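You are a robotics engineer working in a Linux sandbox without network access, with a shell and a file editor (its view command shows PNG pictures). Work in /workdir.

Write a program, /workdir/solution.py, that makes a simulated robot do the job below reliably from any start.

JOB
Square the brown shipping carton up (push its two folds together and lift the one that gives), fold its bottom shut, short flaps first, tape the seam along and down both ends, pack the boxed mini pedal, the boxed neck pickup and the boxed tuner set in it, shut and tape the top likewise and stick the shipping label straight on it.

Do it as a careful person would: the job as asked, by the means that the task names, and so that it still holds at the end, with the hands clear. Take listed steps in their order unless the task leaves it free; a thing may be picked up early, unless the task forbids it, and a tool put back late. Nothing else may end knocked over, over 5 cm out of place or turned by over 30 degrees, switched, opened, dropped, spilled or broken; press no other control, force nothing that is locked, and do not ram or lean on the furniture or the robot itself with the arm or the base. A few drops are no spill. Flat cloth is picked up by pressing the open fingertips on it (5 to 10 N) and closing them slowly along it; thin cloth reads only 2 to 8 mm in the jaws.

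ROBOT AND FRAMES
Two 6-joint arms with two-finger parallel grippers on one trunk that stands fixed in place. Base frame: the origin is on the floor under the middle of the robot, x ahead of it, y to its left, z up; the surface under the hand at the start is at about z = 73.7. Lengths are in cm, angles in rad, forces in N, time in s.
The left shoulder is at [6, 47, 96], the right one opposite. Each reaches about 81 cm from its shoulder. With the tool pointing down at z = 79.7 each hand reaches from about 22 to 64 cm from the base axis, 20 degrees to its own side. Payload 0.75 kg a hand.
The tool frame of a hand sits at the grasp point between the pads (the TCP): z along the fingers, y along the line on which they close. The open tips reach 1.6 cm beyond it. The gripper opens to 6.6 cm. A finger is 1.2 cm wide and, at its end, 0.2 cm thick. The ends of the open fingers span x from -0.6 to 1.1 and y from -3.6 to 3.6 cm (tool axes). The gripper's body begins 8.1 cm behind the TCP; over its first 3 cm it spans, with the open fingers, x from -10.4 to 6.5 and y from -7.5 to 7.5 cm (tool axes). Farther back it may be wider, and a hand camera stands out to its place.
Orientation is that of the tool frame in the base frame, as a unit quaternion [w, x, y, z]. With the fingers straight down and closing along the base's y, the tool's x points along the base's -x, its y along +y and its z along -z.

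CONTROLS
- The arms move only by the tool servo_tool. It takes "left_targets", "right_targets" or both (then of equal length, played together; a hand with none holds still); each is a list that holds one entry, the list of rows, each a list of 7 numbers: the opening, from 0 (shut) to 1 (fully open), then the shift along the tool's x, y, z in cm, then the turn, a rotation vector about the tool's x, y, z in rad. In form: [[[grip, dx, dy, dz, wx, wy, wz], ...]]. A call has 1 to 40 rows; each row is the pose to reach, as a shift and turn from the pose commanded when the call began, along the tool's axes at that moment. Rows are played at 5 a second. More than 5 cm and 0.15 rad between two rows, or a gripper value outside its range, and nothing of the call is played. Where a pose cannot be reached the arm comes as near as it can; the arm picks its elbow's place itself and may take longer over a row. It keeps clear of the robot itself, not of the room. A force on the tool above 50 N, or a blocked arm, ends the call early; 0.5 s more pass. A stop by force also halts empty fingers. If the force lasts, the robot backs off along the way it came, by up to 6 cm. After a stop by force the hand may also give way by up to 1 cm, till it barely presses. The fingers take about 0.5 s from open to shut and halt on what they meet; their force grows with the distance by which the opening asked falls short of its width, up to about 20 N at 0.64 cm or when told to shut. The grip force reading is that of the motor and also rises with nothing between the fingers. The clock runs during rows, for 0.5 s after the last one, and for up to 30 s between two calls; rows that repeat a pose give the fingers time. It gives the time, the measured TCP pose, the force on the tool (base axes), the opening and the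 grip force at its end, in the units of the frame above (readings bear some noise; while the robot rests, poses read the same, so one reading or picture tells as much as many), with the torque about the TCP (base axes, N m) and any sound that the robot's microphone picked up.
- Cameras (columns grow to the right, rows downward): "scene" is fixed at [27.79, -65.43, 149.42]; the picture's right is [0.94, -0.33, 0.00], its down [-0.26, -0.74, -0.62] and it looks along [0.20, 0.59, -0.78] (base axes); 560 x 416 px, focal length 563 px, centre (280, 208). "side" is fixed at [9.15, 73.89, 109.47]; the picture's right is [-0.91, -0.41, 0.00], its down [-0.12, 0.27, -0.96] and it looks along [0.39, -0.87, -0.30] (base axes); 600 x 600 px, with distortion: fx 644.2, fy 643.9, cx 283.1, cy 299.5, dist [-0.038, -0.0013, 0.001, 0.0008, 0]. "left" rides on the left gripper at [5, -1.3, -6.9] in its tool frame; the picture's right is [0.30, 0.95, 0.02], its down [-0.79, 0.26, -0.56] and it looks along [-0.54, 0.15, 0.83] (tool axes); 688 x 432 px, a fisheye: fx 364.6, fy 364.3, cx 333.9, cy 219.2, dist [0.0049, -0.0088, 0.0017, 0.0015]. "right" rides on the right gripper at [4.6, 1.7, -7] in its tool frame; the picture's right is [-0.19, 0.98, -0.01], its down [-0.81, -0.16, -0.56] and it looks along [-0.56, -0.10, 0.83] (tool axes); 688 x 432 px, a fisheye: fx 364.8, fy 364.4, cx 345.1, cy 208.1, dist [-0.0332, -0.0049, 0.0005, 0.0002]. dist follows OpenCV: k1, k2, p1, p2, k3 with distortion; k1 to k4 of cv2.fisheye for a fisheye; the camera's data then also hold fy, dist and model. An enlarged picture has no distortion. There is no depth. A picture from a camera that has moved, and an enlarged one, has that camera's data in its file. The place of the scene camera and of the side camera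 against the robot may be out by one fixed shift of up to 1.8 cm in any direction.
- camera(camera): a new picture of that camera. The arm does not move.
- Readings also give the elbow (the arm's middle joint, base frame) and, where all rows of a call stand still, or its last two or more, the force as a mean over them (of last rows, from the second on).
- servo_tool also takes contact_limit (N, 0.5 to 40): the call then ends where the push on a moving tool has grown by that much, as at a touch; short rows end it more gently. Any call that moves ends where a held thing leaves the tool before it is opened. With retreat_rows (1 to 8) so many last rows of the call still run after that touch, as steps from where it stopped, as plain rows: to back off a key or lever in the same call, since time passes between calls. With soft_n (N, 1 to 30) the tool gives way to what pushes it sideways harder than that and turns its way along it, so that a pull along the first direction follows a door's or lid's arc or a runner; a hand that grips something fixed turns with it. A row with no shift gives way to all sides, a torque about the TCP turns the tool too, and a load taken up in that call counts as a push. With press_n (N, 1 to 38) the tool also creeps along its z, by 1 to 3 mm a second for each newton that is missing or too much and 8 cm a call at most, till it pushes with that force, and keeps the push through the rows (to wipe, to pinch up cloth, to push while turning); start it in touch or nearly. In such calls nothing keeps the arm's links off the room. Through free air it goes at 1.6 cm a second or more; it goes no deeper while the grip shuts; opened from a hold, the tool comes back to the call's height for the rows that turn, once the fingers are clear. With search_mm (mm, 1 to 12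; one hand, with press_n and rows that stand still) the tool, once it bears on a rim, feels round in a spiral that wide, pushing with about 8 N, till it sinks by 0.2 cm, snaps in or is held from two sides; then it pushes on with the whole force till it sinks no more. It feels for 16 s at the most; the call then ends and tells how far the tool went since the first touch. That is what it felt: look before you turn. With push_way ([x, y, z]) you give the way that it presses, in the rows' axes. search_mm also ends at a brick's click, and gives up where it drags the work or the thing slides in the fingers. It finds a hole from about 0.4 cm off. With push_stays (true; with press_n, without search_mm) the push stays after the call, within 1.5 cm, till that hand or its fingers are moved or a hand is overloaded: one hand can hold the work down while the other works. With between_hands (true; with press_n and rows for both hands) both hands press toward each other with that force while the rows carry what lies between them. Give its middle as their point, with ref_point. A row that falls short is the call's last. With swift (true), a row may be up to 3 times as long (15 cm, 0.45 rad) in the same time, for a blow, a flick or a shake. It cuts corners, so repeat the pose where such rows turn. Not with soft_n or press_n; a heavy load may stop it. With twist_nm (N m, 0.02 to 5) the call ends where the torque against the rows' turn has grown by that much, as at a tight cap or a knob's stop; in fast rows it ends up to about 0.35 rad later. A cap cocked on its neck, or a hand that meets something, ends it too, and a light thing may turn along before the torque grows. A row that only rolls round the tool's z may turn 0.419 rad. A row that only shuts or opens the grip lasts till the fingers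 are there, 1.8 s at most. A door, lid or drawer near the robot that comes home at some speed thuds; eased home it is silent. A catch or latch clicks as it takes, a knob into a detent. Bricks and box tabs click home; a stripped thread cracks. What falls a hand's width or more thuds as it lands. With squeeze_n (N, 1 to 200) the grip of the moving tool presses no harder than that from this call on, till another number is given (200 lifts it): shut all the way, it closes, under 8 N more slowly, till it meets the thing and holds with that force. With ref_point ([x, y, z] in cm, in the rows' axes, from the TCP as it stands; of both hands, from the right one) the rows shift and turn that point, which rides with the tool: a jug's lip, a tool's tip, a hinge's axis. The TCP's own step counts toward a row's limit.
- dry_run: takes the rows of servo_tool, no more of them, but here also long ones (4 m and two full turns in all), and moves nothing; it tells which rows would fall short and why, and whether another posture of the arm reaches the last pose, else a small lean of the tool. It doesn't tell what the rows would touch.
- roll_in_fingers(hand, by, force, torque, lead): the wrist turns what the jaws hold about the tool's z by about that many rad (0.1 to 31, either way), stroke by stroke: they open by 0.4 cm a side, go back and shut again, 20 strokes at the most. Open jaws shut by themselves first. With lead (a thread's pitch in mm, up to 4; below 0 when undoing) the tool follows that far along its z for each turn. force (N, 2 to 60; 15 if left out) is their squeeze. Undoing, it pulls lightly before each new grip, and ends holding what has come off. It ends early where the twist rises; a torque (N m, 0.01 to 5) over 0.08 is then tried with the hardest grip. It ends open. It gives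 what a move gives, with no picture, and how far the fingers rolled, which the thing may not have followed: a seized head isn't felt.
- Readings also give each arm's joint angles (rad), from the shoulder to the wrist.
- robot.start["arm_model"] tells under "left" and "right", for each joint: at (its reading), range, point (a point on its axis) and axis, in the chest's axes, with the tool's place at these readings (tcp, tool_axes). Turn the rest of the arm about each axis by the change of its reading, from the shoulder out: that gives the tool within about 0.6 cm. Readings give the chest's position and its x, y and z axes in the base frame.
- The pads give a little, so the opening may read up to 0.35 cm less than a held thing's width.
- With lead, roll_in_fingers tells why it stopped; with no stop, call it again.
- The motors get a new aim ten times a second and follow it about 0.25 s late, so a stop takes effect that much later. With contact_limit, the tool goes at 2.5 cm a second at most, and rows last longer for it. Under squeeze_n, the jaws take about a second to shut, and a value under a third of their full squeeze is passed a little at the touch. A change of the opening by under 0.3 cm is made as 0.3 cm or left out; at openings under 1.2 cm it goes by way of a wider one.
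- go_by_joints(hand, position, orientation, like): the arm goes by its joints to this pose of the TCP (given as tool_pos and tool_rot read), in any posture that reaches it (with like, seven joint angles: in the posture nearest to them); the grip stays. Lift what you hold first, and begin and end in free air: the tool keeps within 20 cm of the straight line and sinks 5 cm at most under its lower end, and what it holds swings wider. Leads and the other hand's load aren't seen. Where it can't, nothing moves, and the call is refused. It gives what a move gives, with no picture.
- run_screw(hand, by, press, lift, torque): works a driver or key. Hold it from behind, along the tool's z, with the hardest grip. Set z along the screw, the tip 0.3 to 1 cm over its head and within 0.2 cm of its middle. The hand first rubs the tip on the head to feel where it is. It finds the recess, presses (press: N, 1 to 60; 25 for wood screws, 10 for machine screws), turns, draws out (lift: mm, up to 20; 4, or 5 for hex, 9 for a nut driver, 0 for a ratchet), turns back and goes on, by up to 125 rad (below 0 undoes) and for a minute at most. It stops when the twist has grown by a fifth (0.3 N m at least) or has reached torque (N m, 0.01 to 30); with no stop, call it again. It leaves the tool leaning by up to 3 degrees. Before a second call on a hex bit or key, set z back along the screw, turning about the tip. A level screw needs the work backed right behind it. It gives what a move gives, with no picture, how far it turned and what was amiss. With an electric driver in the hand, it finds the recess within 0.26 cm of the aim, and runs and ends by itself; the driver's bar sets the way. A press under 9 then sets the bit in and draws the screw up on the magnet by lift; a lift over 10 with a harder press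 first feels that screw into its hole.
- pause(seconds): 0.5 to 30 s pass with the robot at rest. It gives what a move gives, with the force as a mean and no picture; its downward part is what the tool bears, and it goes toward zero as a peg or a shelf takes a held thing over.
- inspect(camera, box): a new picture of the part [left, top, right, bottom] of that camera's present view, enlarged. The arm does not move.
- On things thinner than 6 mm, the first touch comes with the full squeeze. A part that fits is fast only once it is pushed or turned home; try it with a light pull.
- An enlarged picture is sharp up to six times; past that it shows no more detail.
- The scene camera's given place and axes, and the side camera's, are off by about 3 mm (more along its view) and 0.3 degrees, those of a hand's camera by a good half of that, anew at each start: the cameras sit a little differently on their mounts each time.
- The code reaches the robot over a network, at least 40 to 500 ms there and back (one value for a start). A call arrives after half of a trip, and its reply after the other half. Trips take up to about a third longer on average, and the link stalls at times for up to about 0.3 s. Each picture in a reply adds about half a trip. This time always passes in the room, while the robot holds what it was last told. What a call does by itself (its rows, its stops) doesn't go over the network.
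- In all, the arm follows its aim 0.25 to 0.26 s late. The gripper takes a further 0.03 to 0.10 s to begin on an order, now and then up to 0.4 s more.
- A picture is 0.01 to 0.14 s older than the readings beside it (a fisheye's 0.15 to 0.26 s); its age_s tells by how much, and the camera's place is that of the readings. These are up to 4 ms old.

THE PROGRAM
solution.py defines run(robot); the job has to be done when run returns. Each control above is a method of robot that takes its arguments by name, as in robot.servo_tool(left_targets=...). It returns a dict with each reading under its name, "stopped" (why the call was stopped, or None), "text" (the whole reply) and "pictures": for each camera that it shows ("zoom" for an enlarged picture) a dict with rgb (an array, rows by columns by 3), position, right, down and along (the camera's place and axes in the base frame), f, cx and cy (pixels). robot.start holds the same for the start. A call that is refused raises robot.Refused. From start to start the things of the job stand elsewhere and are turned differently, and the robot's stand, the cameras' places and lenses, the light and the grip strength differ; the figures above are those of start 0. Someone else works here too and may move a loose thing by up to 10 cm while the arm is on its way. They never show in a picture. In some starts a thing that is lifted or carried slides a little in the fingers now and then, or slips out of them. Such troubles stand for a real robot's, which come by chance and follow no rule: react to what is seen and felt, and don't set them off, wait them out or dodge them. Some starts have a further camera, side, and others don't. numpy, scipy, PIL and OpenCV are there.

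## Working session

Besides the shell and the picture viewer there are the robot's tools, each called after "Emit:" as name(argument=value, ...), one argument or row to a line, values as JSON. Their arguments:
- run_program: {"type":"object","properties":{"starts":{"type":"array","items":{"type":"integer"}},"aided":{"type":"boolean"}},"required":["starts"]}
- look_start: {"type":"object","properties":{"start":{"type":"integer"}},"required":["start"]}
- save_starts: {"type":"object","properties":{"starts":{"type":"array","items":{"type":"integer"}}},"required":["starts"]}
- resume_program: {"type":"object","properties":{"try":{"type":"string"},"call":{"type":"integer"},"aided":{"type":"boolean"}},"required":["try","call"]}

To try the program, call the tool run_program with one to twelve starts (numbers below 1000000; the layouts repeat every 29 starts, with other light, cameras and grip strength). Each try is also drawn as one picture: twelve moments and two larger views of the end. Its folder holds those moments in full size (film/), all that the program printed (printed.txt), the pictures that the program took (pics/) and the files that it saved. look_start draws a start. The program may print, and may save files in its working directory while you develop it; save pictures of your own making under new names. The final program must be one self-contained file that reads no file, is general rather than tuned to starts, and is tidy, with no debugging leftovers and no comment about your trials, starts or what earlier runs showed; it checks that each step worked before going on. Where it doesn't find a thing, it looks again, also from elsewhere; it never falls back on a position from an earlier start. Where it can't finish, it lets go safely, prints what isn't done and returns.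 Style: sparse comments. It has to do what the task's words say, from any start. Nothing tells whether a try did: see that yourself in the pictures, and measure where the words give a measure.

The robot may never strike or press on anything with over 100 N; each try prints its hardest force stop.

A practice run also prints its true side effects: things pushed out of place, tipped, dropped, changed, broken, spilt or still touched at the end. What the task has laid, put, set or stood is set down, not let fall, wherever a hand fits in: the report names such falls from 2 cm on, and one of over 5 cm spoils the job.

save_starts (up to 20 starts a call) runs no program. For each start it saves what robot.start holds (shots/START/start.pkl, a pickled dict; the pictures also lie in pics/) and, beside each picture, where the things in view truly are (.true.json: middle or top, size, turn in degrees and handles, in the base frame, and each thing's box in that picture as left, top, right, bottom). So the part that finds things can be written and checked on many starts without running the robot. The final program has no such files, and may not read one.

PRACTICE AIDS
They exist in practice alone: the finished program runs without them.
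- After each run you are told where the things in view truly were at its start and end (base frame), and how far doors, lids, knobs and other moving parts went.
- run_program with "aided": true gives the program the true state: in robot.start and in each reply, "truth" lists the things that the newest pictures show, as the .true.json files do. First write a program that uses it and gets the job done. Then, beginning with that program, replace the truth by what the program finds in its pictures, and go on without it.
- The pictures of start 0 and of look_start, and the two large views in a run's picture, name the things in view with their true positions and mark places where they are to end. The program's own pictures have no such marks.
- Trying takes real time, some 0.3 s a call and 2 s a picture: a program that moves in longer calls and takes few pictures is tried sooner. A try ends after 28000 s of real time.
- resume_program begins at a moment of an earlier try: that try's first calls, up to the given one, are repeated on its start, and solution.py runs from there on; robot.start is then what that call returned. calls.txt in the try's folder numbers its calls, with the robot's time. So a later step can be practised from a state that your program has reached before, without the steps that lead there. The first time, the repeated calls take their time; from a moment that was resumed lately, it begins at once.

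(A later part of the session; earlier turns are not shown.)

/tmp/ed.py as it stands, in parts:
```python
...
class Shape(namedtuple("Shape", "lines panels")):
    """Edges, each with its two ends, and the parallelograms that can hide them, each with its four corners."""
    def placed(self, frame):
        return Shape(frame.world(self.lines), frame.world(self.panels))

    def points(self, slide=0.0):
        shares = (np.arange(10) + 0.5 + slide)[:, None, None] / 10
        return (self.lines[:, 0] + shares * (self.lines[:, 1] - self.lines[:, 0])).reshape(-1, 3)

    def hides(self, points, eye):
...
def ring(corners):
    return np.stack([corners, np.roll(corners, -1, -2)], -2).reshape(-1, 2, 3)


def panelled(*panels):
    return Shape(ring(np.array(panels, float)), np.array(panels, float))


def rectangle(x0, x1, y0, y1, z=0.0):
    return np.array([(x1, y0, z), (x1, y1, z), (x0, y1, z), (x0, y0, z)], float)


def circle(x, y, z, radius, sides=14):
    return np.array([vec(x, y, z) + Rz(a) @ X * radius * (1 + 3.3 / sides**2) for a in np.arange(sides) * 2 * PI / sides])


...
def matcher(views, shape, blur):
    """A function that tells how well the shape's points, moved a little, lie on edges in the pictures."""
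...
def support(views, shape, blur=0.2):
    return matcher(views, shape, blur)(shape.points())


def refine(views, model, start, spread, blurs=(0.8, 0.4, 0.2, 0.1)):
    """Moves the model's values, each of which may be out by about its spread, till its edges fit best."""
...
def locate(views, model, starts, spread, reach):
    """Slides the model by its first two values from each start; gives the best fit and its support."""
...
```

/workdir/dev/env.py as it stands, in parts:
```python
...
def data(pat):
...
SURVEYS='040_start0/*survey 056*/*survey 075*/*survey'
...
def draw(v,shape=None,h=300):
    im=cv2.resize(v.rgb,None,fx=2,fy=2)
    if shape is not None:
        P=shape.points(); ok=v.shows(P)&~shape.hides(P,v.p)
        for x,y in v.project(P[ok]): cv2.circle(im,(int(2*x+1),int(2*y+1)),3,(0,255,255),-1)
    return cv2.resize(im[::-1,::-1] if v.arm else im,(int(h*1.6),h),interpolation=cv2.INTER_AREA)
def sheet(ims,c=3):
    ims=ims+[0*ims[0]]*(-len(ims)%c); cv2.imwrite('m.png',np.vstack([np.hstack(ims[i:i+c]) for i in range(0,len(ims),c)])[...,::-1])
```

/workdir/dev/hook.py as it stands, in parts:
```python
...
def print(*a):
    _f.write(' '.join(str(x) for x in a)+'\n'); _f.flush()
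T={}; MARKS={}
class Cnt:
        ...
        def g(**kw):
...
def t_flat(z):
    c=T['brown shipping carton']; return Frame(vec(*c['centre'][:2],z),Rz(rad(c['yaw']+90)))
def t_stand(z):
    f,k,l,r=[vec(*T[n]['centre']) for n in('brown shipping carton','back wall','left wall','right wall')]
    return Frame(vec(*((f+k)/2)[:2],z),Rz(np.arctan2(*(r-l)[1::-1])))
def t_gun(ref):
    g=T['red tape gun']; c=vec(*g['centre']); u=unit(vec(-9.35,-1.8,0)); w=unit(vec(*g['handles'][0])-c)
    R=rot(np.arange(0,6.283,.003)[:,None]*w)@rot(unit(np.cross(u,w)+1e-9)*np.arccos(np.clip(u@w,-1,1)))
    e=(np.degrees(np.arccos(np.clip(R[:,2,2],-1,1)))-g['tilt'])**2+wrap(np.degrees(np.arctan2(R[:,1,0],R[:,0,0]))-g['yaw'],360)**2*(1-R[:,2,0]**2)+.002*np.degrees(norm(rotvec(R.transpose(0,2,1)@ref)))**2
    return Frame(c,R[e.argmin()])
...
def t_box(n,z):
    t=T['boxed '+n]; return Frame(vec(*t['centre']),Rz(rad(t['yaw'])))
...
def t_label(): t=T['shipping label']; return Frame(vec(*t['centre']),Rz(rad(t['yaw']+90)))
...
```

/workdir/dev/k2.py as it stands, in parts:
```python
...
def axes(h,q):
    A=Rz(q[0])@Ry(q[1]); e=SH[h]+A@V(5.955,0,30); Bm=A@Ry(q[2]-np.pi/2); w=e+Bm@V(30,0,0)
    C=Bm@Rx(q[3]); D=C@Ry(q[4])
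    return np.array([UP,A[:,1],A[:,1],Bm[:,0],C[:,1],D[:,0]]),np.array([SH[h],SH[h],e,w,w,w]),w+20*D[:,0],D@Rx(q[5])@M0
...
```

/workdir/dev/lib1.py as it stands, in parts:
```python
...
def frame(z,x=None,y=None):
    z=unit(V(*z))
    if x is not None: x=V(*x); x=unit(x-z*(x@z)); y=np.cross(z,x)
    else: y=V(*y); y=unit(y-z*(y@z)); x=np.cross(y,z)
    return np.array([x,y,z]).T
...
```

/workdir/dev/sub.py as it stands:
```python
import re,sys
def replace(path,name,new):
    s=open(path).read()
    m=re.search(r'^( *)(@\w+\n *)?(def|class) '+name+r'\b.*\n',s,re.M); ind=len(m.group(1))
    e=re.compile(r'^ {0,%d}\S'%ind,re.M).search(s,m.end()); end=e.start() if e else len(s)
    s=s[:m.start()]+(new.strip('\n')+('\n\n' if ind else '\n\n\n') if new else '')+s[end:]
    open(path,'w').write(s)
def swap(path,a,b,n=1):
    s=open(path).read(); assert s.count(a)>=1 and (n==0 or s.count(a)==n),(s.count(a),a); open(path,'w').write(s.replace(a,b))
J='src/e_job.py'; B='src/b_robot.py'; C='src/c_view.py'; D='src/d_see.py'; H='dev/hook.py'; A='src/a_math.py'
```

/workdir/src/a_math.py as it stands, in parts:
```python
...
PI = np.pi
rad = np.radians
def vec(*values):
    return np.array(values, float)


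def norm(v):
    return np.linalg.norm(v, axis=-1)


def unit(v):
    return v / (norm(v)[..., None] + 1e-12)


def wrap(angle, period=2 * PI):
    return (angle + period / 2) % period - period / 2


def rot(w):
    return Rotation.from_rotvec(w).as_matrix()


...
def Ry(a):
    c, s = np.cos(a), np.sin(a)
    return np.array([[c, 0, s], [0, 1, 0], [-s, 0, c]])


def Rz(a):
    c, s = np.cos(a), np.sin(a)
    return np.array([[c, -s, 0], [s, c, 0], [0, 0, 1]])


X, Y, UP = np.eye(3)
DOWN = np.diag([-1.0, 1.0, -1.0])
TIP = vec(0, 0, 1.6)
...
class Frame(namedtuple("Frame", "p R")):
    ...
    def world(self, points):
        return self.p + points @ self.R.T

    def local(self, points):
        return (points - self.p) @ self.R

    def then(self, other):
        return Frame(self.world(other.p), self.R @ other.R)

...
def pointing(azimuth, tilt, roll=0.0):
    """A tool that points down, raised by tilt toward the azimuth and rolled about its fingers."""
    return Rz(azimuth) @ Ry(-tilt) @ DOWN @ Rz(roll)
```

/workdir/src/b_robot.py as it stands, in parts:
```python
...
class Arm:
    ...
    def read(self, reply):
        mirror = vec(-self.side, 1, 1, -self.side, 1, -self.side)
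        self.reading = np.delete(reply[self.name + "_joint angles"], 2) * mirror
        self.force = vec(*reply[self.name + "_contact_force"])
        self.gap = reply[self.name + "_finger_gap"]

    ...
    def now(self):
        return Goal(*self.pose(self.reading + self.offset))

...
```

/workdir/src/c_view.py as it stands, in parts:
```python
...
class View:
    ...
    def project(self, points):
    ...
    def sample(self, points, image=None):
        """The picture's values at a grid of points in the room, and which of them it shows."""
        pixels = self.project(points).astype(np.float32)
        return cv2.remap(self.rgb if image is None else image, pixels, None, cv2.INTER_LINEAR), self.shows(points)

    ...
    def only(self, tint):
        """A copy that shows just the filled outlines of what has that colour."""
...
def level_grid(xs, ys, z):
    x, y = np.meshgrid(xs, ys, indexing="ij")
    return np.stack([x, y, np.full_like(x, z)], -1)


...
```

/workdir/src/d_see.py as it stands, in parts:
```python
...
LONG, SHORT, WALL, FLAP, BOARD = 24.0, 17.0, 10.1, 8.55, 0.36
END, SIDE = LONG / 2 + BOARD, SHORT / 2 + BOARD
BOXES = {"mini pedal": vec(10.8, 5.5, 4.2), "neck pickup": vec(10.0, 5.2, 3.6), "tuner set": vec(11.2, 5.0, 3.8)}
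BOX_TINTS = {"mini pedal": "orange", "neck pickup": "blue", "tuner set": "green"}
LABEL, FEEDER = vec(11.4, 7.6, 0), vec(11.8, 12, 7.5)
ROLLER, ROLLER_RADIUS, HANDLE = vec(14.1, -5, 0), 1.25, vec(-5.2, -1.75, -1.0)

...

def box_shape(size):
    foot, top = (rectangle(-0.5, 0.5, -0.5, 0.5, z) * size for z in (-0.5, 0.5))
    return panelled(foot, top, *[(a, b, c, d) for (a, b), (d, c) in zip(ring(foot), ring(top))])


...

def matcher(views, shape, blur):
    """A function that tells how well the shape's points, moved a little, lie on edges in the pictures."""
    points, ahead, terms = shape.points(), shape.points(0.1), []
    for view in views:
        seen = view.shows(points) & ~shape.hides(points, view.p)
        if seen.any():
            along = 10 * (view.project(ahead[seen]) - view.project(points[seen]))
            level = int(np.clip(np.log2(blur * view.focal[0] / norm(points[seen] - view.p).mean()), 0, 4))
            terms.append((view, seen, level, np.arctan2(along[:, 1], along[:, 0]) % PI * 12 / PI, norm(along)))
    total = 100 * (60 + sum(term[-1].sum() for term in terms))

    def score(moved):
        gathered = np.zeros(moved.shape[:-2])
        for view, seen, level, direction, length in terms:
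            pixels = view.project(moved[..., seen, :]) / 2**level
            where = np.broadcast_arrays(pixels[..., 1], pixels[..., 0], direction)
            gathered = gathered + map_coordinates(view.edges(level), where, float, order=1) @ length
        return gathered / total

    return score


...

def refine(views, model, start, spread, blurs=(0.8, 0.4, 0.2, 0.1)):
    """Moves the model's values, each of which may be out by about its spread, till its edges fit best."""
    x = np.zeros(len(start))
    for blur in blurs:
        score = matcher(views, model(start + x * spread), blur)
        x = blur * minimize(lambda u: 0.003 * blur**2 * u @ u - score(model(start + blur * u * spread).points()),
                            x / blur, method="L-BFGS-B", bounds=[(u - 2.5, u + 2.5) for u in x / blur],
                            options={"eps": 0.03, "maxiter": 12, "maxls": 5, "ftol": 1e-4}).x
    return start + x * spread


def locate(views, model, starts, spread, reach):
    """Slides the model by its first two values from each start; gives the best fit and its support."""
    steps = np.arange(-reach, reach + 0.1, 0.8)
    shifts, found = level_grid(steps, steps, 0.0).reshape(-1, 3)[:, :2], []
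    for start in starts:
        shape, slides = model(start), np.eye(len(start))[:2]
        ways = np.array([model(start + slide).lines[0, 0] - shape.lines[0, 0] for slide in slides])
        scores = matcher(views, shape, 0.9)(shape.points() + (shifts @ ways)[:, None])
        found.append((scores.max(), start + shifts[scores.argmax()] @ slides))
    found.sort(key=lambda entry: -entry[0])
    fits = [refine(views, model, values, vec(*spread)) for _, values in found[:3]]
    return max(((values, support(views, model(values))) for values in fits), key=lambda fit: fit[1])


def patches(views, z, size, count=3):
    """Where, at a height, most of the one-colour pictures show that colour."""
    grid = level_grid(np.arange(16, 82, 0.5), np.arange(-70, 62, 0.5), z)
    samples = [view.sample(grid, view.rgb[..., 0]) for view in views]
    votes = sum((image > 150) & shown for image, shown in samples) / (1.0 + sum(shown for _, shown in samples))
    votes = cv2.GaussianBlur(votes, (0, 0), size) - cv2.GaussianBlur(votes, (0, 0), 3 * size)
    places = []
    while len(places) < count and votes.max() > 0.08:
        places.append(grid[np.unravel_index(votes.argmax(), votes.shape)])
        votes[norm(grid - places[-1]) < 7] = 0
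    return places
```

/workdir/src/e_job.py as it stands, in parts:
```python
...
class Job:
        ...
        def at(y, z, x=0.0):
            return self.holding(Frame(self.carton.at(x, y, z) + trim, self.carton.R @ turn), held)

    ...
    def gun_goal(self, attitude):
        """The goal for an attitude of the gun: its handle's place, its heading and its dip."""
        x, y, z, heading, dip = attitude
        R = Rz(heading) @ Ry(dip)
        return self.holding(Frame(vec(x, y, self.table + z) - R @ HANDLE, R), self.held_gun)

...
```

View /workdir/m.png

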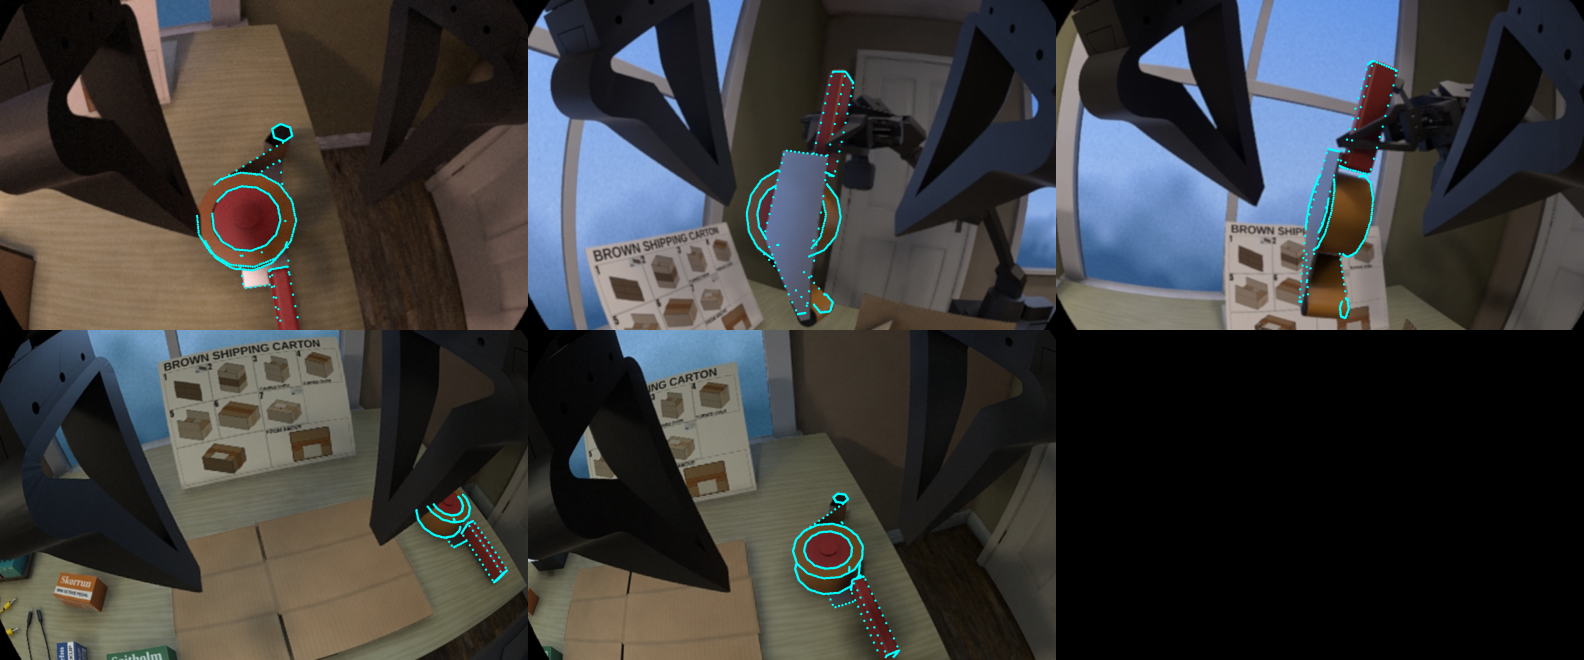

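```bash
cd /workdir && python3 - <<'E'
exec(open('dev/sub.py').read())
s=open(D).read()
a=s.index('def box_shape'); b=s.index('def matcher')
s=s[:a]+'''def sides(foot, height):
    return [(a, b, b + height * UP, a + height * UP) for a, b in ring(foot)]


def block(foot, height):
    return panelled(foot, foot + height * UP, *sides(foot, height))


def joined(*shapes):
    return Shape(*map(np.concatenate, zip(*shapes)))


def box_shape(size):
    return block(rectangle(-0.5, 0.5, -0.5, 0.5, -0.5) * size, size[2])


def carton_shape(rim, skew, flaps):
    """Walls up to the rim, and flaps folded in by so many degrees: the far, the left, the near and the right one."""
    foot = rectangle(0.08 - END, END - 0.08, 0.08 - SIDE, SIDE - 0.08)
    foot = foot * (1, np.cos(skew), 0) + np.outer(foot[:, 1], X) * np.sin(skew)
    walls, leaves = [], []
    for (a, b), hinge, angle in zip(ring(foot), (rim - BOARD, rim) * 2, rad(flaps)):
        c, d, along = b + hinge * UP, a + hinge * UP, unit(b - a)
        flap = FLAP * (np.cos(angle) * UP + np.sin(angle) * vec(-along[1], along[0], 0))
        walls.append((a, b, c, d))
        leaves.append((d + 0.3 * along, c - 0.3 * along, c - 0.3 * along + flap, d + 0.3 * along + flap))
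    return panelled(*walls, *leaves)


def gun_shape():
    plate = np.c_[[(-4, -3.4), (-4, 2.35), (6.6, 2.35), (14.2, -4.5), (13.6, -5.35)], [-2.95] * 5]
    strip = sides(vec((8.3, 3.45, -2.4), (12.85, -5.5, -2.4)), 4.8)[0]
    rims = [circle(*ROLL, z, radius) for z in (-2.4, 2.4) for radius in (5.42, 3.7)]
    lines = [ring(corners) for corners in rims + [plate, circle(*ROLLER[:2], 2.55, ROLLER_RADIUS, 6)]]
    panels = ([(a, b, c, a + c - b) for a, b, c in (plate[:3], plate[2:])] + [rectangle(-2, 9, -4, 0, -2.95)]
              + sides(circle(*ROLL, -2.4, 5.1), 4.8) + [circle(*ROLL, z, 5, 12)[k::3] for k in range(3) for z in (-2.4, 2.4)])
    return joined(Shape(np.concatenate(lines), np.array(panels)), panelled(strip),
                  block(rectangle(-15.25, -2.4, -2.8, -0.95, -1.8), 3.15))


GUN_SHAPE = gun_shape()
FLAT_SHAPE = panelled(rectangle(-13.6, 13.6, -29.2, -12, 0.6), rectangle(-13.6, 13.6, -12, 12.2, 0.6))
LABEL_SHAPE = panelled(rectangle(-0.5, 0.5, -0.5, 0.5) * LABEL)
FEEDER_SHAPE = box_shape(FEEDER).placed(Frame(vec(2.6, 0, -0.1 - FEEDER[2] / 2), np.eye(3)))


'''+s[b:]
s=s.replace("ROLLER, ROLLER_RADIUS, HANDLE = vec(14.1, -5, 0), 1.25, vec(-5.2, -1.75, -1.0)","ROLL, ROLLER, ROLLER_RADIUS, HANDLE = vec(3.6, 0.86), vec(14.0, -5.22, 0), 1.25, vec(-5.3, -1.87, -1.0)")
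open(D,'w').write(s)
E
cat > /tmp/c.py <<'E'
exec(open('dev/env.py').read())
LYING=Frame(vec(-FLAP-WALL/2,0,SIDE),np.array([[0,0,1.],[1,0,0],[0,1,0]]))
def find_carton(views,rim,posture,flaps,near,yaws,reach):
    def model(v):
        return carton_shape(rim,v[3],v[4:]).placed(Frame(vec(v[0],v[1],near.p[2]),Rz(v[2])).then(posture))
    def walls(v):
        shape=model(np.r_[v,flaps]); return shape._replace(lines=shape.lines[:16])
    v,_=locate(views,lambda v:model(np.r_[v,flaps]),[vec(*near.p[:2],near.yaw+a,0) for a in yaws],(1,1,.08,.08),reach)
    v=np.r_[refine(views,walls,v,vec(1,1,.08,.08),(.4,.2)),flaps]
    for k in (1,3,0,2):
        def fit(a):
            shape=model(np.r_[v[:4+k],a,v[5+k:]]); return support(views,shape._replace(lines=shape.lines[17+4*k:20+4*k]),.3)
        v[4+k]=max(np.arange(-40,130,2.5),key=fit)
    v=refine(views,model,v,vec(1,1,.08,.08,7,7,7,7),(.2,.1))
    return v,support(views,model(v)),model(v)
I=[]
for n,d in data(sys.argv[1]):
    k=d['kind']; V=[v for v in d['views'] if v.arm]; t0=time.time(); z=d['table']
    fl={'half':(95,0,95,0),'folded':(90,48,90,48),'shut':(90,90,90,90)}.get(k,(0,0,0,0))
    tr=t_flat(z) if k=='lying' else t_stand(z)
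    v,sc,sh=find_carton(V,d['rim'],LYING if k=='lying' else Frame(np.zeros(3),np.eye(3)),fl,Frame(vec(*d['prior']['carton'].p[:2],z),np.eye(3)),np.arange(0,PI,.1),8)
    e=' bottom flap' if d['rim']>15 else ' top flap'
    print(n,v[:2]-tr.p[:2],'%.1f skew %.1f/%.1f'%(np.degrees(wrap(v[2]-tr.yaw,PI)),np.degrees(v[3]),T['left wall']['now']-90),v[4:].round(),[round(T[q+e]['now']) for q in('left','back','right','front')],'%.2f'%sc,round(time.time()-t0),flush=True)
    I+=[draw(V[i],sh,200) for i in(1,2)]
sheet(I[:25],5)
E
python3 /tmp/c.py "$(for s in 9 10; do for k in lying open half folded shut up; do echo -n "075_start$s/*$k "; done; done)"
```

```text
075s10 099_lying [ 0.12 -0.44] 0.2 skew 0.0/-0.5 [ 2. -0. -1. -8.] [0, 0, 0, 0] 0.32 2
075s10 115_open [ 0.05 -0.38] -0.0 skew 1.8/-1.4 [ 2.  2. -0. -1.] [0, 0, 0, 0] 0.24 2
075s10 131_half [ 0.29 -0.5 ] 0.4 skew 1.4/-1.3 [90.  0. 90. -0.] [90, 0, 90, 0] 0.29 2
075s10 146_half [ 0.25 -0.32] -0.5 skew 1.8/-2.3 [85. -2. 91.  1.] [89, 0, 90, -1] 0.33 2
075s10 161_folded [ 0.19 -0.45] 0.2 skew 2.5/-2.3 [87. 51. 90. 48.] [90, 48, 90, 51] 0.38 2
075s10 245_shut [ 0.21 -0.45] -0.1 skew 2.2/-2.3 [88. 17. 85. 71.] [90, 90, 90, 90] 0.37 2
075s10 254_shut [ 0.23 -0.46] -0.1 skew 2.2/-2.3 [88. 17. 85. 71.] [90, 90, 90, 90] 0.36 2
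075s10 275_up [ 0.16 -0.38] -0.3 skew -2.2/-2.3 [1. 3. 0. 1.] [1, 1, 0, 0] 0.26 2
075s10 290_up [ 0.12 -0.35] -0.1 skew -2.1/-2.3 [1. 1. 1. 1.] [1, 1, 0, -1] 0.22 2
075s9 086_lying [ 0.1  -0.16] -0.9 skew 0.2/-0.2 [-1. -2.  0. -2.] [0, 0, 0, 0] 0.28 2
075s9 102_open [-0.04 -0.14] 0.1 skew 2.0/-1.9 [-1.  2.  1. -2.] [0, 0, 0, 0] 0.21 2
075s9 118_half [-0.16 -0.18] -0.8 skew 1.2/-1.7 [87.  2. 86. -3.] [89, 0, 89, 0] 0.24 2
075s9 133_half [-0.02 -0.08] -0.7 skew 1.5/-2.3 [85. -0. 88. -0.] [89, 0, 89, -1] 0.24 2
075s9 148_folded [ 0.01 -0.11] -0.1 skew 2.4/-2.3 [86. 51. 88. 49.] [89, 50, 89, 51] 0.32 2
075s9 232_shut [ 0.05 -0.14] 0.0 skew 2.2/-2.3 [85. 78. 85. -8.] [90, 90, 90, 90] 0.26 2
075s9 241_shut [ 0.04 -0.13] -0.0 skew 2.2/-2.3 [85. 78. 85. -8.] [90, 90, 90, 90] 0.27 2
075s9 262_up [ 0.05 -0.07] -0.4 skew -2.3/-2.2 [ 1.  1.  1. -0.] [1, 0, 0, 1] 0.22 2
075s9 277_up [ 0.02 -0.03] -0.5 skew -1.9/-2.2 [1. 0. 1. 0.] [1, 0, 0, 0] 0.20 2
075s9 353_open [ 0.06 -0.11] -0.3 skew -1.9/-1.9 [ 1. -0. -0. -0.] [0, -1, 1, -1] 0.20 2
```

View /workdir/m.png

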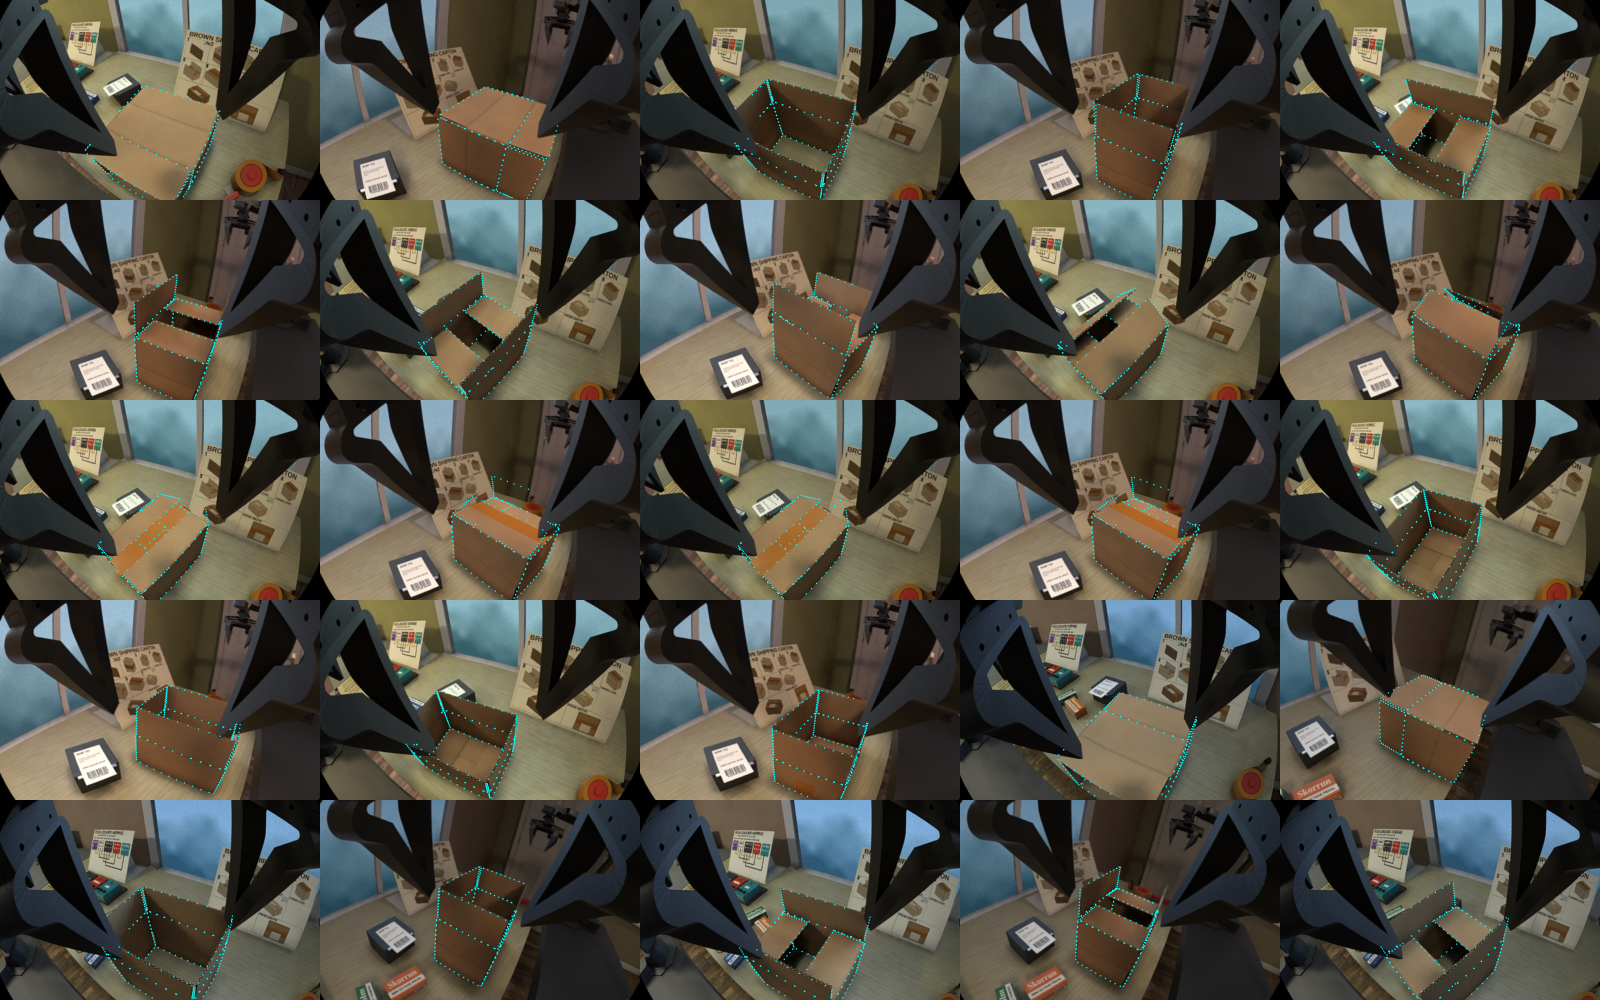

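```bash
cd /workdir && python3 - <<'E'
exec(open('dev/sub.py').read())
s=open(D).read()
a=s.index('def refine'); 
s=s[:a]+'''def refine(views, model, start, spread, blurs=(0.8, 0.4, 0.2, 0.1)):
    """Moves the model's values, each of which may be out by about its spread, till its edges fit best."""
    x, spread = np.zeros(len(start)), vec(*spread)
    for blur in blurs:
        score = matcher(views, model(start + x * spread), blur)
        x = blur * minimize(lambda u: 0.003 * blur**2 * u @ u - score(model(start + blur * u * spread).points()),
                            x / blur, method="L-BFGS-B", bounds=[(u - 2.5, u + 2.5) for u in x / blur],
                            options={"eps": 0.03, "maxiter": 12, "maxls": 5, "ftol": 1e-4}).x
    return start + x * spread


def locate(views, model, starts, spread, reach):
    """Slides the model by its first two values from each start; gives the best fit and its support."""
    steps = np.arange(-reach, reach + 0.1, 0.8)
    shifts, found = level_grid(steps, steps, 0.0).reshape(-1, 3)[:, :2], []
    for start in starts:
        shape, slides = model(start), np.eye(len(start))[:2]
        ways = np.array([model(start + slide).lines[0, 0] - shape.lines[0, 0] for slide in slides])
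        scores = matcher(views, shape, 0.9)(shape.points() + (shifts @ ways)[:, None])
        found.append((scores.max(), start + shifts[scores.argmax()] @ slides))
    found.sort(key=lambda entry: -entry[0])
    fits = [refine(views, model, values, spread) for _, values in found[:3]]
    return max(((values, support(views, model(values))) for values in fits), key=lambda fit: fit[1])


def patches(views, z):
    """Where, at a height, most of the one-colour pictures show that colour."""
    grid = level_grid(np.arange(16, 82, 0.5), np.arange(-70, 62, 0.5), z)
    samples = [view.sample(grid, view.rgb[..., 0]) for view in views]
    votes = sum((image > 150) & shown for image, shown in samples) / (1.0 + sum(shown for _, shown in samples))
    votes = cv2.GaussianBlur(votes, (0, 0), 4) - cv2.GaussianBlur(votes, (0, 0), 12)
    places = []
    while len(places) < 4 and votes.max() > 0.08:
        places.append(grid[np.unravel_index(votes.argmax(), votes.shape)])
        votes[norm(grid - places[-1]) < 8] = 0
    return places


Sighting = namedtuple("Sighting", "support frame details", defaults=(0.0, None, None))


def best(sightings):
    return max(sightings, key=lambda sighting: sighting.support, default=Sighting())


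def level(values):
    return Frame(values[:3], Rz(values[3]))


def find(views, shape, near, reach, turn, slack=0.3, hints=()):
    """A rigid, level shape within a reach and a turn of a frame; slack is how far its height may be out."""
    def model(values):
        return shape.placed(level(values))

    step = 1.1 / norm(shape.lines[..., :2]).mean()
    starts = [np.r_[near.p, near.yaw + angle] for angle in np.arange(-turn, turn + step, step)]
    values, hinted = locate([*views, *hints], model, starts, (1, 1, slack, step), reach)
    values = refine(views, model, values, (1, 1, slack, step), (0.2, 0.1))
    return Sighting(min(support(views, model(values)), 1.3 * hinted), level(values))


def find_tinted(views, shape, tint, z, reach, turn, slack):
    hints = [view.only(tint) for view in views]
    return best(find(views, shape, Frame(p, np.eye(3)), reach, turn, slack, hints) for p in patches(hints, z))


def find_box(views, name, table, slack=0.3):
    """A box on its broad or on its narrow side; the details are its size as it lies."""
    return best(find_tinted(views, box_shape(size), BOX_TINTS[name], table + size[2] / 2, 3.2, PI / 2, slack)
                ._replace(details=size) for size in (BOXES[name], BOXES[name][[0, 2, 1]]))


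def find_gun(views, table, slack=0.3):
    return find_tinted(views, GUN_SHAPE, "red", table + 3, 6.4, PI, slack)


def find_held(views, shape, tool, held, spread, pitches):
    """A thing between the pads, where it can slide and pivot; gives its frame in the tool's axes."""
    def shifted(values):
        return Frame(values[[0, 2, 1]], rot(values[3:])).then(held)

    values, fit = locate(views, lambda values: shape.placed(tool.then(shifted(values))),
                         [vec(0, 0, 0, 0, pitch, 0) for pitch in pitches], spread, 1.6)
    return Sighting(fit, shifted(values))


def find_carton(views, posture, flaps, near, reach):
    """The erected carton in one posture; the details are that, its skew and the angles of its flaps."""
    def model(values, lines=slice(None)):
        shape = posture.shape(level(np.insert(values, 2, near.p[2])), values[3], np.r_[values[4:], flaps][:4])
        return shape._replace(lines=shape.lines[lines])

    spread = (1, 1, 0.08, 0.08)
    starts = [vec(*near.p[:2], near.yaw + angle, 0) for angle in np.arange(-1.5, 1.6, 0.1)]
    values = locate(views, model, starts, spread, reach)[0]
    values = np.r_[refine(views, lambda v: model(v, slice(16)), values, spread, (0.4, 0.2)), flaps]
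    if min(flaps) < 90:
        for k in (1, 3, 0, 2):
            tried = [np.r_[values[:4 + k], angle, values[5 + k:]] for angle in np.arange(-40, 120, 2.5)]
            values = max(tried, key=lambda v: support(views, model(v, slice(17 + 4 * k, 20 + 4 * k)), 0.3))
        values = refine(views, model, values, spread + (7,) * 4, (0.2, 0.1))
    return Sighting(support(views, model(values)), level(np.insert(values, 2, near.p[2])), (posture, values[3], values[4:]))


'''
s=s.replace('''GUN_SHAPE = gun_shape()
''','''class Posture(namedtuple("Posture", "rim shift turn")):
    """How the erected carton rests on the bench."""

    def shape(self, frame, skew, flaps):
        return carton_shape(self.rim, skew, flaps).placed(frame.then(Frame(vec(*self.shift), rot(self.turn))))


LYING = Posture(FLAP + WALL, (-FLAP - WALL / 2, 0, SIDE), (2 * PI / 27**0.5,) * 3)
INVERTED = Posture(FLAP + WALL, (0, 0, 0), (0, 0, 0))
ON_END = Posture(WALL + 0.24, (0, 0, END), (0, PI / 2, 0))
UPRIGHT = Posture(WALL + 0.24, (0, 0, 0), (0, 0, 0))
OPEN, HALF_SHUT, FOLDED, SHUT = (0, 0, 0, 0), (90, 0, 90, 0), (90, 49, 90, 49), (90, 90, 90, 90)

GUN_SHAPE = gun_shape()
''')
s=s.replace("FEEDER_SHAPE = box_shape(FEEDER).placed(Frame(vec(2.6, 0, -0.1 - FEEDER[2] / 2), np.eye(3)))","FEEDER_SHAPE = joined(LABEL_SHAPE, block(rectangle(-3.3, 8.5, -6, 6, -0.1), -FEEDER[2]))")
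open(D,'w').write(s)
E
cat > /tmp/q.py <<'E'
exec(open('dev/env.py').read())
def rep(s,tr,per=2*PI): return '%5.2f %5.2f %5.2f %4.1f (%.2f)|'%(*(s.frame.p-tr.p),np.degrees(wrap(s.frame.yaw-tr.yaw,per)),s.support) if s.frame else 'none'
if sys.argv[1]=='a':
  for n,d in data(SURVEYS):
    z=d['table']; L,R=[[v for v in d['views'] if v.arm and v.arm.name==k] for k in('left','right')]; t0=time.time()
    print(n[:6],rep(find(L,FEEDER_SHAPE,level(vec(58,20,81.6,0)),20,.9,1),t_label()),rep(find(L+R,FLAT_SHAPE,level(vec(42,-8,74,0)),16,.5,1),t_flat(z)),rep(find_gun(R,74,1),t_gun(np.eye(3))),round(time.time()-t0),flush=True)
else:
  for n,d in data('075*/*flat 075*/*gun 075*/*box 075*/*load 075*/*held'):
    z=d['table']; V=[v for v in d['views'] if v.arm]; t0=time.time(); k=d['kind']; P=d['prior']; l,r=d['arms']
    if k=='flat': o=rep(find(V,FLAT_SHAPE,P['carton'],11,.5),t_flat(z))
    if k=='gun': o=rep(find_gun(V,z),t_gun(np.eye(3)))
    if k=='box':
        b=min(P['boxes'],key=lambda b:norm(V[0].project(P['boxes'][b].p)-(340,140))); s=find_box(V,b,z); o=rep(s,t_box(b,0),PI)+str(s.details)
    if k=='load':
        t=Frame(*l.now[:2]); b=min(BOXES,key=lambda b:norm(t_box(b,0).p-t.p)); R=pointing(0,.43).T; h=Frame(TIP-R@vec(-.5,0,BOXES[b][2]/2-2.4),R); o=''
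        for W in(V[1:],V):
            s=find_held(W,box_shape(BOXES[b]),t,h,(1,1,.2,.02,.2,.02),(-.3,-.15,0,.15,.3)); f=t.then(s.frame); o+=rep(s._replace(frame=f),t_box(b,0),PI)+' %.0f/%d '%(np.degrees(np.arccos(f.R[2,2])),T['boxed '+b]['tilt'])
    if k=='held':
        t=Frame(*r.now[:2]); s=find_held(V[1:],GUN_SHAPE,t,P['held_gun'],(1,1,.5,.06,.06,.06),np.arange(-.3,.31,.06)); g=t_gun(t.R@DOWN@Ry(.3)); o=str(g.local(t.then(s.frame).world(ROLLER)))+'%.2f'%s.support
    print(n[3:],o,round(time.time()-t0),flush=True)
E
python3 /tmp/q.py a > /tmp/a.txt 2>&1 & python3 /tmp/q.py b; wait; cat /tmp/a.txt
```

```text
s1 030_box  0.09  0.43  0.00  0.2 (0.40)|[11.2  5.   3.8] 1
s1 045_flat  0.29  7.41  0.50  1.4 (0.21)| 1
s1 052_flat -0.08  7.65  0.28  0.4 (0.18)| 1
s1 146_gun  0.07  0.47  0.08  1.0 (0.43)| 6
s1 161_held [14.15 -4.75  0.08]0.41 1
s1 281_box  0.12  0.48 -0.12  0.5 (0.59)|[10.   5.2  3.6] 3
s1 293_load -0.12  0.19 -0.17 -0.1 (0.62)| 24/24 -0.10  0.20 -0.15  0.0 (0.54)| 24/24  1
s10 030_box  0.19 -0.30 -0.06  0.1 (0.40)|[10.   5.2  3.6] 1
s10 044_box  0.18 -0.35 -0.11  0.6 (0.58)|[11.2  5.   3.8] 1
s10 059_flat  1.56  6.27  0.60 -0.5 (0.20)| 1
s10 066_flat  1.06  6.32  0.68 -0.2 (0.18)| 1
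s10 165_gun  0.42 -0.33  0.08 -0.4 (0.47)| 5
s10 180_held [14.08 -4.59  0.57]0.44 1
s10 293_box  0.19 -0.22 -0.04 -0.2 (0.47)|[10.   5.2  3.6] 2
s10 305_load  0.17 -0.44 -0.01  0.3 (0.63)| 23/23  0.18 -0.46 -0.05  0.5 (0.64)| 23/23  2
s10 314_box  0.20 -0.30 -0.14 -0.6 (0.42)|[10.8  5.5  4.2] 1
s10 326_load  0.28 -0.29 -0.01  0.2 (0.68)| 0/1  0.29 -0.30 -0.02  0.2 (0.58)| 0/1  1
s10 333_box  0.20 -0.30 -0.04 -0.5 (0.40)|[11.2  5.   3.8] 3
s10 344_box  0.25 -0.26 -0.02  0.4 (0.40)|[11.2  5.   3.8] 3
s10 355_box  0.25 -0.29 -0.02  0.3 (0.39)|[11.2  5.   3.8] 1
s10 366_box  0.25 -0.27 -0.01  0.6 (0.38)|[11.2  5.   3.8] 1
s3 030_box  0.01  0.15 -0.07  0.5 (0.35)|[10.   5.2  3.6] 2
s3 045_flat  0.12  0.32  0.14  1.0 (0.14)| 1
s3 052_flat  0.26  0.32  0.57  0.0 (0.14)| 0
s3 154_gun  0.04  0.22  0.10  0.8 (0.50)| 5
s3 169_held [13.97 -5.27 -0.63]0.39 1
s3 283_box -0.00  0.14 -0.02  0.0 (0.57)|[10.   5.2  3.6] 3
s3 291_box -0.00  0.17 -0.04  0.1 (0.55)|[10.   5.2  3.6] 3
s3 299_box  0.03  0.16 -0.19 -0.1 (0.57)|[10.   5.2  3.6] 3
s3 307_box  0.00  0.17 -0.06 -0.1 (0.55)|[10.   5.2  3.6] 3
s4 030_box  0.14  0.29 -0.19 -0.3 (0.50)|[10.8  5.5  4.2] 3
s4 044_box  0.07  0.33 -0.10 -0.6 (0.48)|[10.   5.2  3.6] 2
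s4 058_box  0.06  0.40 -0.08 -0.7 (0.41)|[11.2  5.   3.8] 1
s4 073_flat  9.02  7.06  0.48 -2.1 (0.08)| 1
s4 080_flat  0.22  0.30 -0.09  1.4 (0.19)| 1
s4 177_gun -0.15  0.17  0.06  0.3 (0.43)| 4
s4 192_held [14.13 -5.01  0.09]0.43 1
s5 030_box  0.03  0.01 -0.16  0.0 (0.54)|[10.8  5.5  4.2] 1
s5 044_box  0.06 -0.04 -0.15 -0.1 (0.39)|[11.2  5.   3.8] 1
s5 059_flat -1.14  6.72  0.56  1.4 (0.22)| 1
s5 066_flat -0.83  6.76  0.59  1.4 (0.23)| 1
s5 164_gun  0.06  0.24  0.08  0.9 (0.48)| 4
s5 179_held [14.15 -4.9  -0.03]0.41 1
s5 289_box  0.04 -0.04 -0.08 -0.0 (0.40)|[10.   5.2  3.6] 1
s5 301_load  0.12 -0.03  0.03 -0.3 (0.63)| 23/23  0.10  0.02  0.08 -0.3 (0.55)| 24/23  1
s5 310_box  0.07 -0.01 -0.09  0.3 (0.47)|[10.8  5.5  4.2] 2
s5 322_load  0.00  0.19 -0.06 -0.3 (0.64)| 1/2  0.00  0.19 -0.06 -0.3 (0.57)| 1/2  2
s6 030_box  0.10 -0.27 -0.36  0.0 (0.48)|[10.8  5.5  4.2] 3
s6 038_box  0.14 -0.31 -0.36  0.1 (0.46)|[10.8  5.5  4.2] 2
s6 046_box  0.17 -0.29 -0.45  0.1 (0.47)|[10.8  5.5  4.2] 1
s6 054_box  0.16 -0.32 -0.38  0.2 (0.45)|[10.8  5.5  4.2] 2
s8 031_flat -1.53  6.99  0.58  1.3 (0.20)| 1
s8 038_flat  0.09  0.09 -0.11 -0.8 (0.13)| 1
s8 060_flat -1.32  6.93  0.53  1.1 (0.21)| 1
s8 159_gun  0.20  0.23  0.10  0.4 (0.47)| 7
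s8 174_held [14.27 -5.18 -0.09]0.44 1
s8 288_box  0.14  0.20 -0.27  0.3 (0.48)|[10.   5.2  3.6] 1
s8 296_box  0.18  0.15 -0.33  0.0 (0.46)|[10.   5.2  3.6] 2
s8 304_box  0.13  0.17 -0.32  0.3 (0.47)|[10.   5.2  3.6] 2
s8 312_box  0.17  0.19 -0.32  0.2 (0.48)|[10.   5.2  3.6] 1
s9 030_box  0.21 -0.02 -0.38  0.1 (0.35)|[11.2  5.   3.8] 1
s9 045_flat  0.90  6.83  0.57 -0.4 (0.18)| 1
s9 052_flat -0.05  6.96  0.41  0.0 (0.14)| 1
s9 152_gun  0.30 -0.13  0.01  0.5 (0.44)| 4
s9 167_held [13.77 -4.94  0.34]0.42 1
s9 280_box  0.23 -0.01 -0.34 -0.2 (0.49)|[10.   5.2  3.6] 1
s9 292_load -0.16 -0.12 -0.07  0.5 (0.65)| 23/23 -0.14 -0.11 -0.05  0.6 (0.57)| 23/23  0
s9 301_box -13.92 -36.46  0.60 -71.8 (0.33)|[10.8  4.2  5.5] 3
s9 309_box  0.11 -0.01 -0.05 -0.4 (0.38)|[10.8  5.5  4.2] 3
s9 321_load  0.20  0.03  0.60 -1.3 (0.58)| 21/29  0.10 -0.01  0.06 -1.3 (0.52)| 27/29  1
s9 328_box  4.76 11.42  0.52 -67.0 (0.37)|[11.2  3.8  5. ] 2
s9 340_load -0.09 -0.16 -0.12 -0.5 (0.60)| 1/1 -0.09 -0.15 -0.12 -0.6 (0.50)| 1/1  1
040s0   1.27 -0.15 -0.15  0.1 (0.32)|  0.20  6.51  0.80 -0.1 (0.17)|  0.70 -0.22  0.16  0.5 (0.34)| 52
056s14 -0.25  0.06  0.04 -0.6 (0.35)| -2.37  6.39  0.69 -0.5 (0.21)| -0.11  0.01 -0.04  0.8 (0.35)| 45
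056s16  1.49 -0.10 -0.08 -0.3 (0.36)| -0.95 -16.70  0.64 -0.2 (0.30)|  0.50  0.29 -0.01  0.0 (0.34)| 47
056s17  0.04  0.08 -0.10 -0.5 (0.36)| -0.30  6.84  0.93 -0.0 (0.22)|  0.25  0.18  0.33  0.3 (0.36)| 28
056s2   0.91  0.18  0.14  0.3 (0.28)|  0.91  6.53  0.77 -0.3 (0.21)|  0.01 -0.10 -0.38  0.2 (0.35)| 26
056s7   1.08 -0.05  0.03 -0.1 (0.31)|  1.80 -16.97  0.50 -0.5 (0.24)|  0.05 -0.24  0.07  0.1 (0.36)| 32
075s1   1.24  0.33  0.15 -0.3 (0.30)|  0.59  7.14  0.81  0.2 (0.17)|  0.18  0.47  0.04  0.7 (0.35)| 24
075s10  1.19 -0.72 -0.01  0.1 (0.32)|  1.52  6.25  0.67 -0.6 (0.18)|  0.29 -0.41  0.10  0.5 (0.39)| 30
075s3  -0.17  0.08  0.10 -0.0 (0.27)|  0.02 -0.12  0.19  0.4 (0.17)| -0.01  0.18  0.16  0.7 (0.37)| 34
075s4   1.18  0.33  0.02  0.1 (0.29)|  0.05  6.92  0.64  0.0 (0.19)|  0.00  0.16 -0.02  0.2 (0.37)| 38
075s5   1.14  0.10 -0.04  0.1 (0.30)|  1.88 -16.80  0.76  0.2 (0.31)|  0.09  0.15  0.07  0.8 (0.40)| 33
075s6   1.12 -0.38 -0.18  0.0 (0.30)|  0.23  6.46  0.47  0.8 (0.18)| -0.05 -0.13 -0.18  0.4 (0.35)| 36
075s8  -16.42 -8.02 -2.00 -21.1 (0.09)| -1.36  6.81  0.51  0.9 (0.19)|  0.13  0.22  0.07 -0.2 (0.35)| 42
075s9   1.24 -0.22  0.15 -0.0 (0.27)|  0.48  6.55  0.85  0.2 (0.21)|  0.33 -0.17  0.01  0.4 (0.40)| 34
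```

```bash
cd /workdir && cat > /tmp/v.py <<'E'
exec(open('dev/env.py').read())
I=[]
for (n,d),b in zip(data('075_start9/d_301* 075_start9/d_328*'),('mini pedal','tuner set')):
    s=find_box(d['views'],b,d['table']); print(t_box(b,0).p,d['prior']['boxes'][b].p); I+=[draw(d['views'][0],box_shape(s.details).placed(s.frame),250),draw(d['views'][0].only(BOX_TINTS[b]),None,250)]
for n,d in data('075_start8/*survey 075_start10/*survey'):
    L=[v for v in d['views'] if v.arm and v.arm.name=='left']; print(t_label().local(vec(*T['label feeder']['centre'])))
    for i in(1,3,4,7):
        v=L[i]; sh=FEEDER_SHAPE.placed(t_label()); im=cv2.resize(v.rgb,None,fx=2,fy=2); P=sh.points(); ok=~sh.hides(P,v.p)
        for x,y in v.project(P[ok]): cv2.circle(im,(int(2*x+1),int(2*y+1)),2,(0,255,255),-1)
        I.append(cv2.resize(cv2.getRectSubPix(im,(560,350),tuple(2*v.project(t_label().at(2,0,-3))))[::-1,::-1],(400,250)))
sheet(I,4)
E
python3 /tmp/v.py
```

```text
[52.2 26.  76.5] [49.6 19.8 76.5]
[55.4 36.6 76.3] [52.  30.  76.3]
[ 2.64  0.02 -3.8 ]
[ 2.6   0.03 -3.7 ]
```

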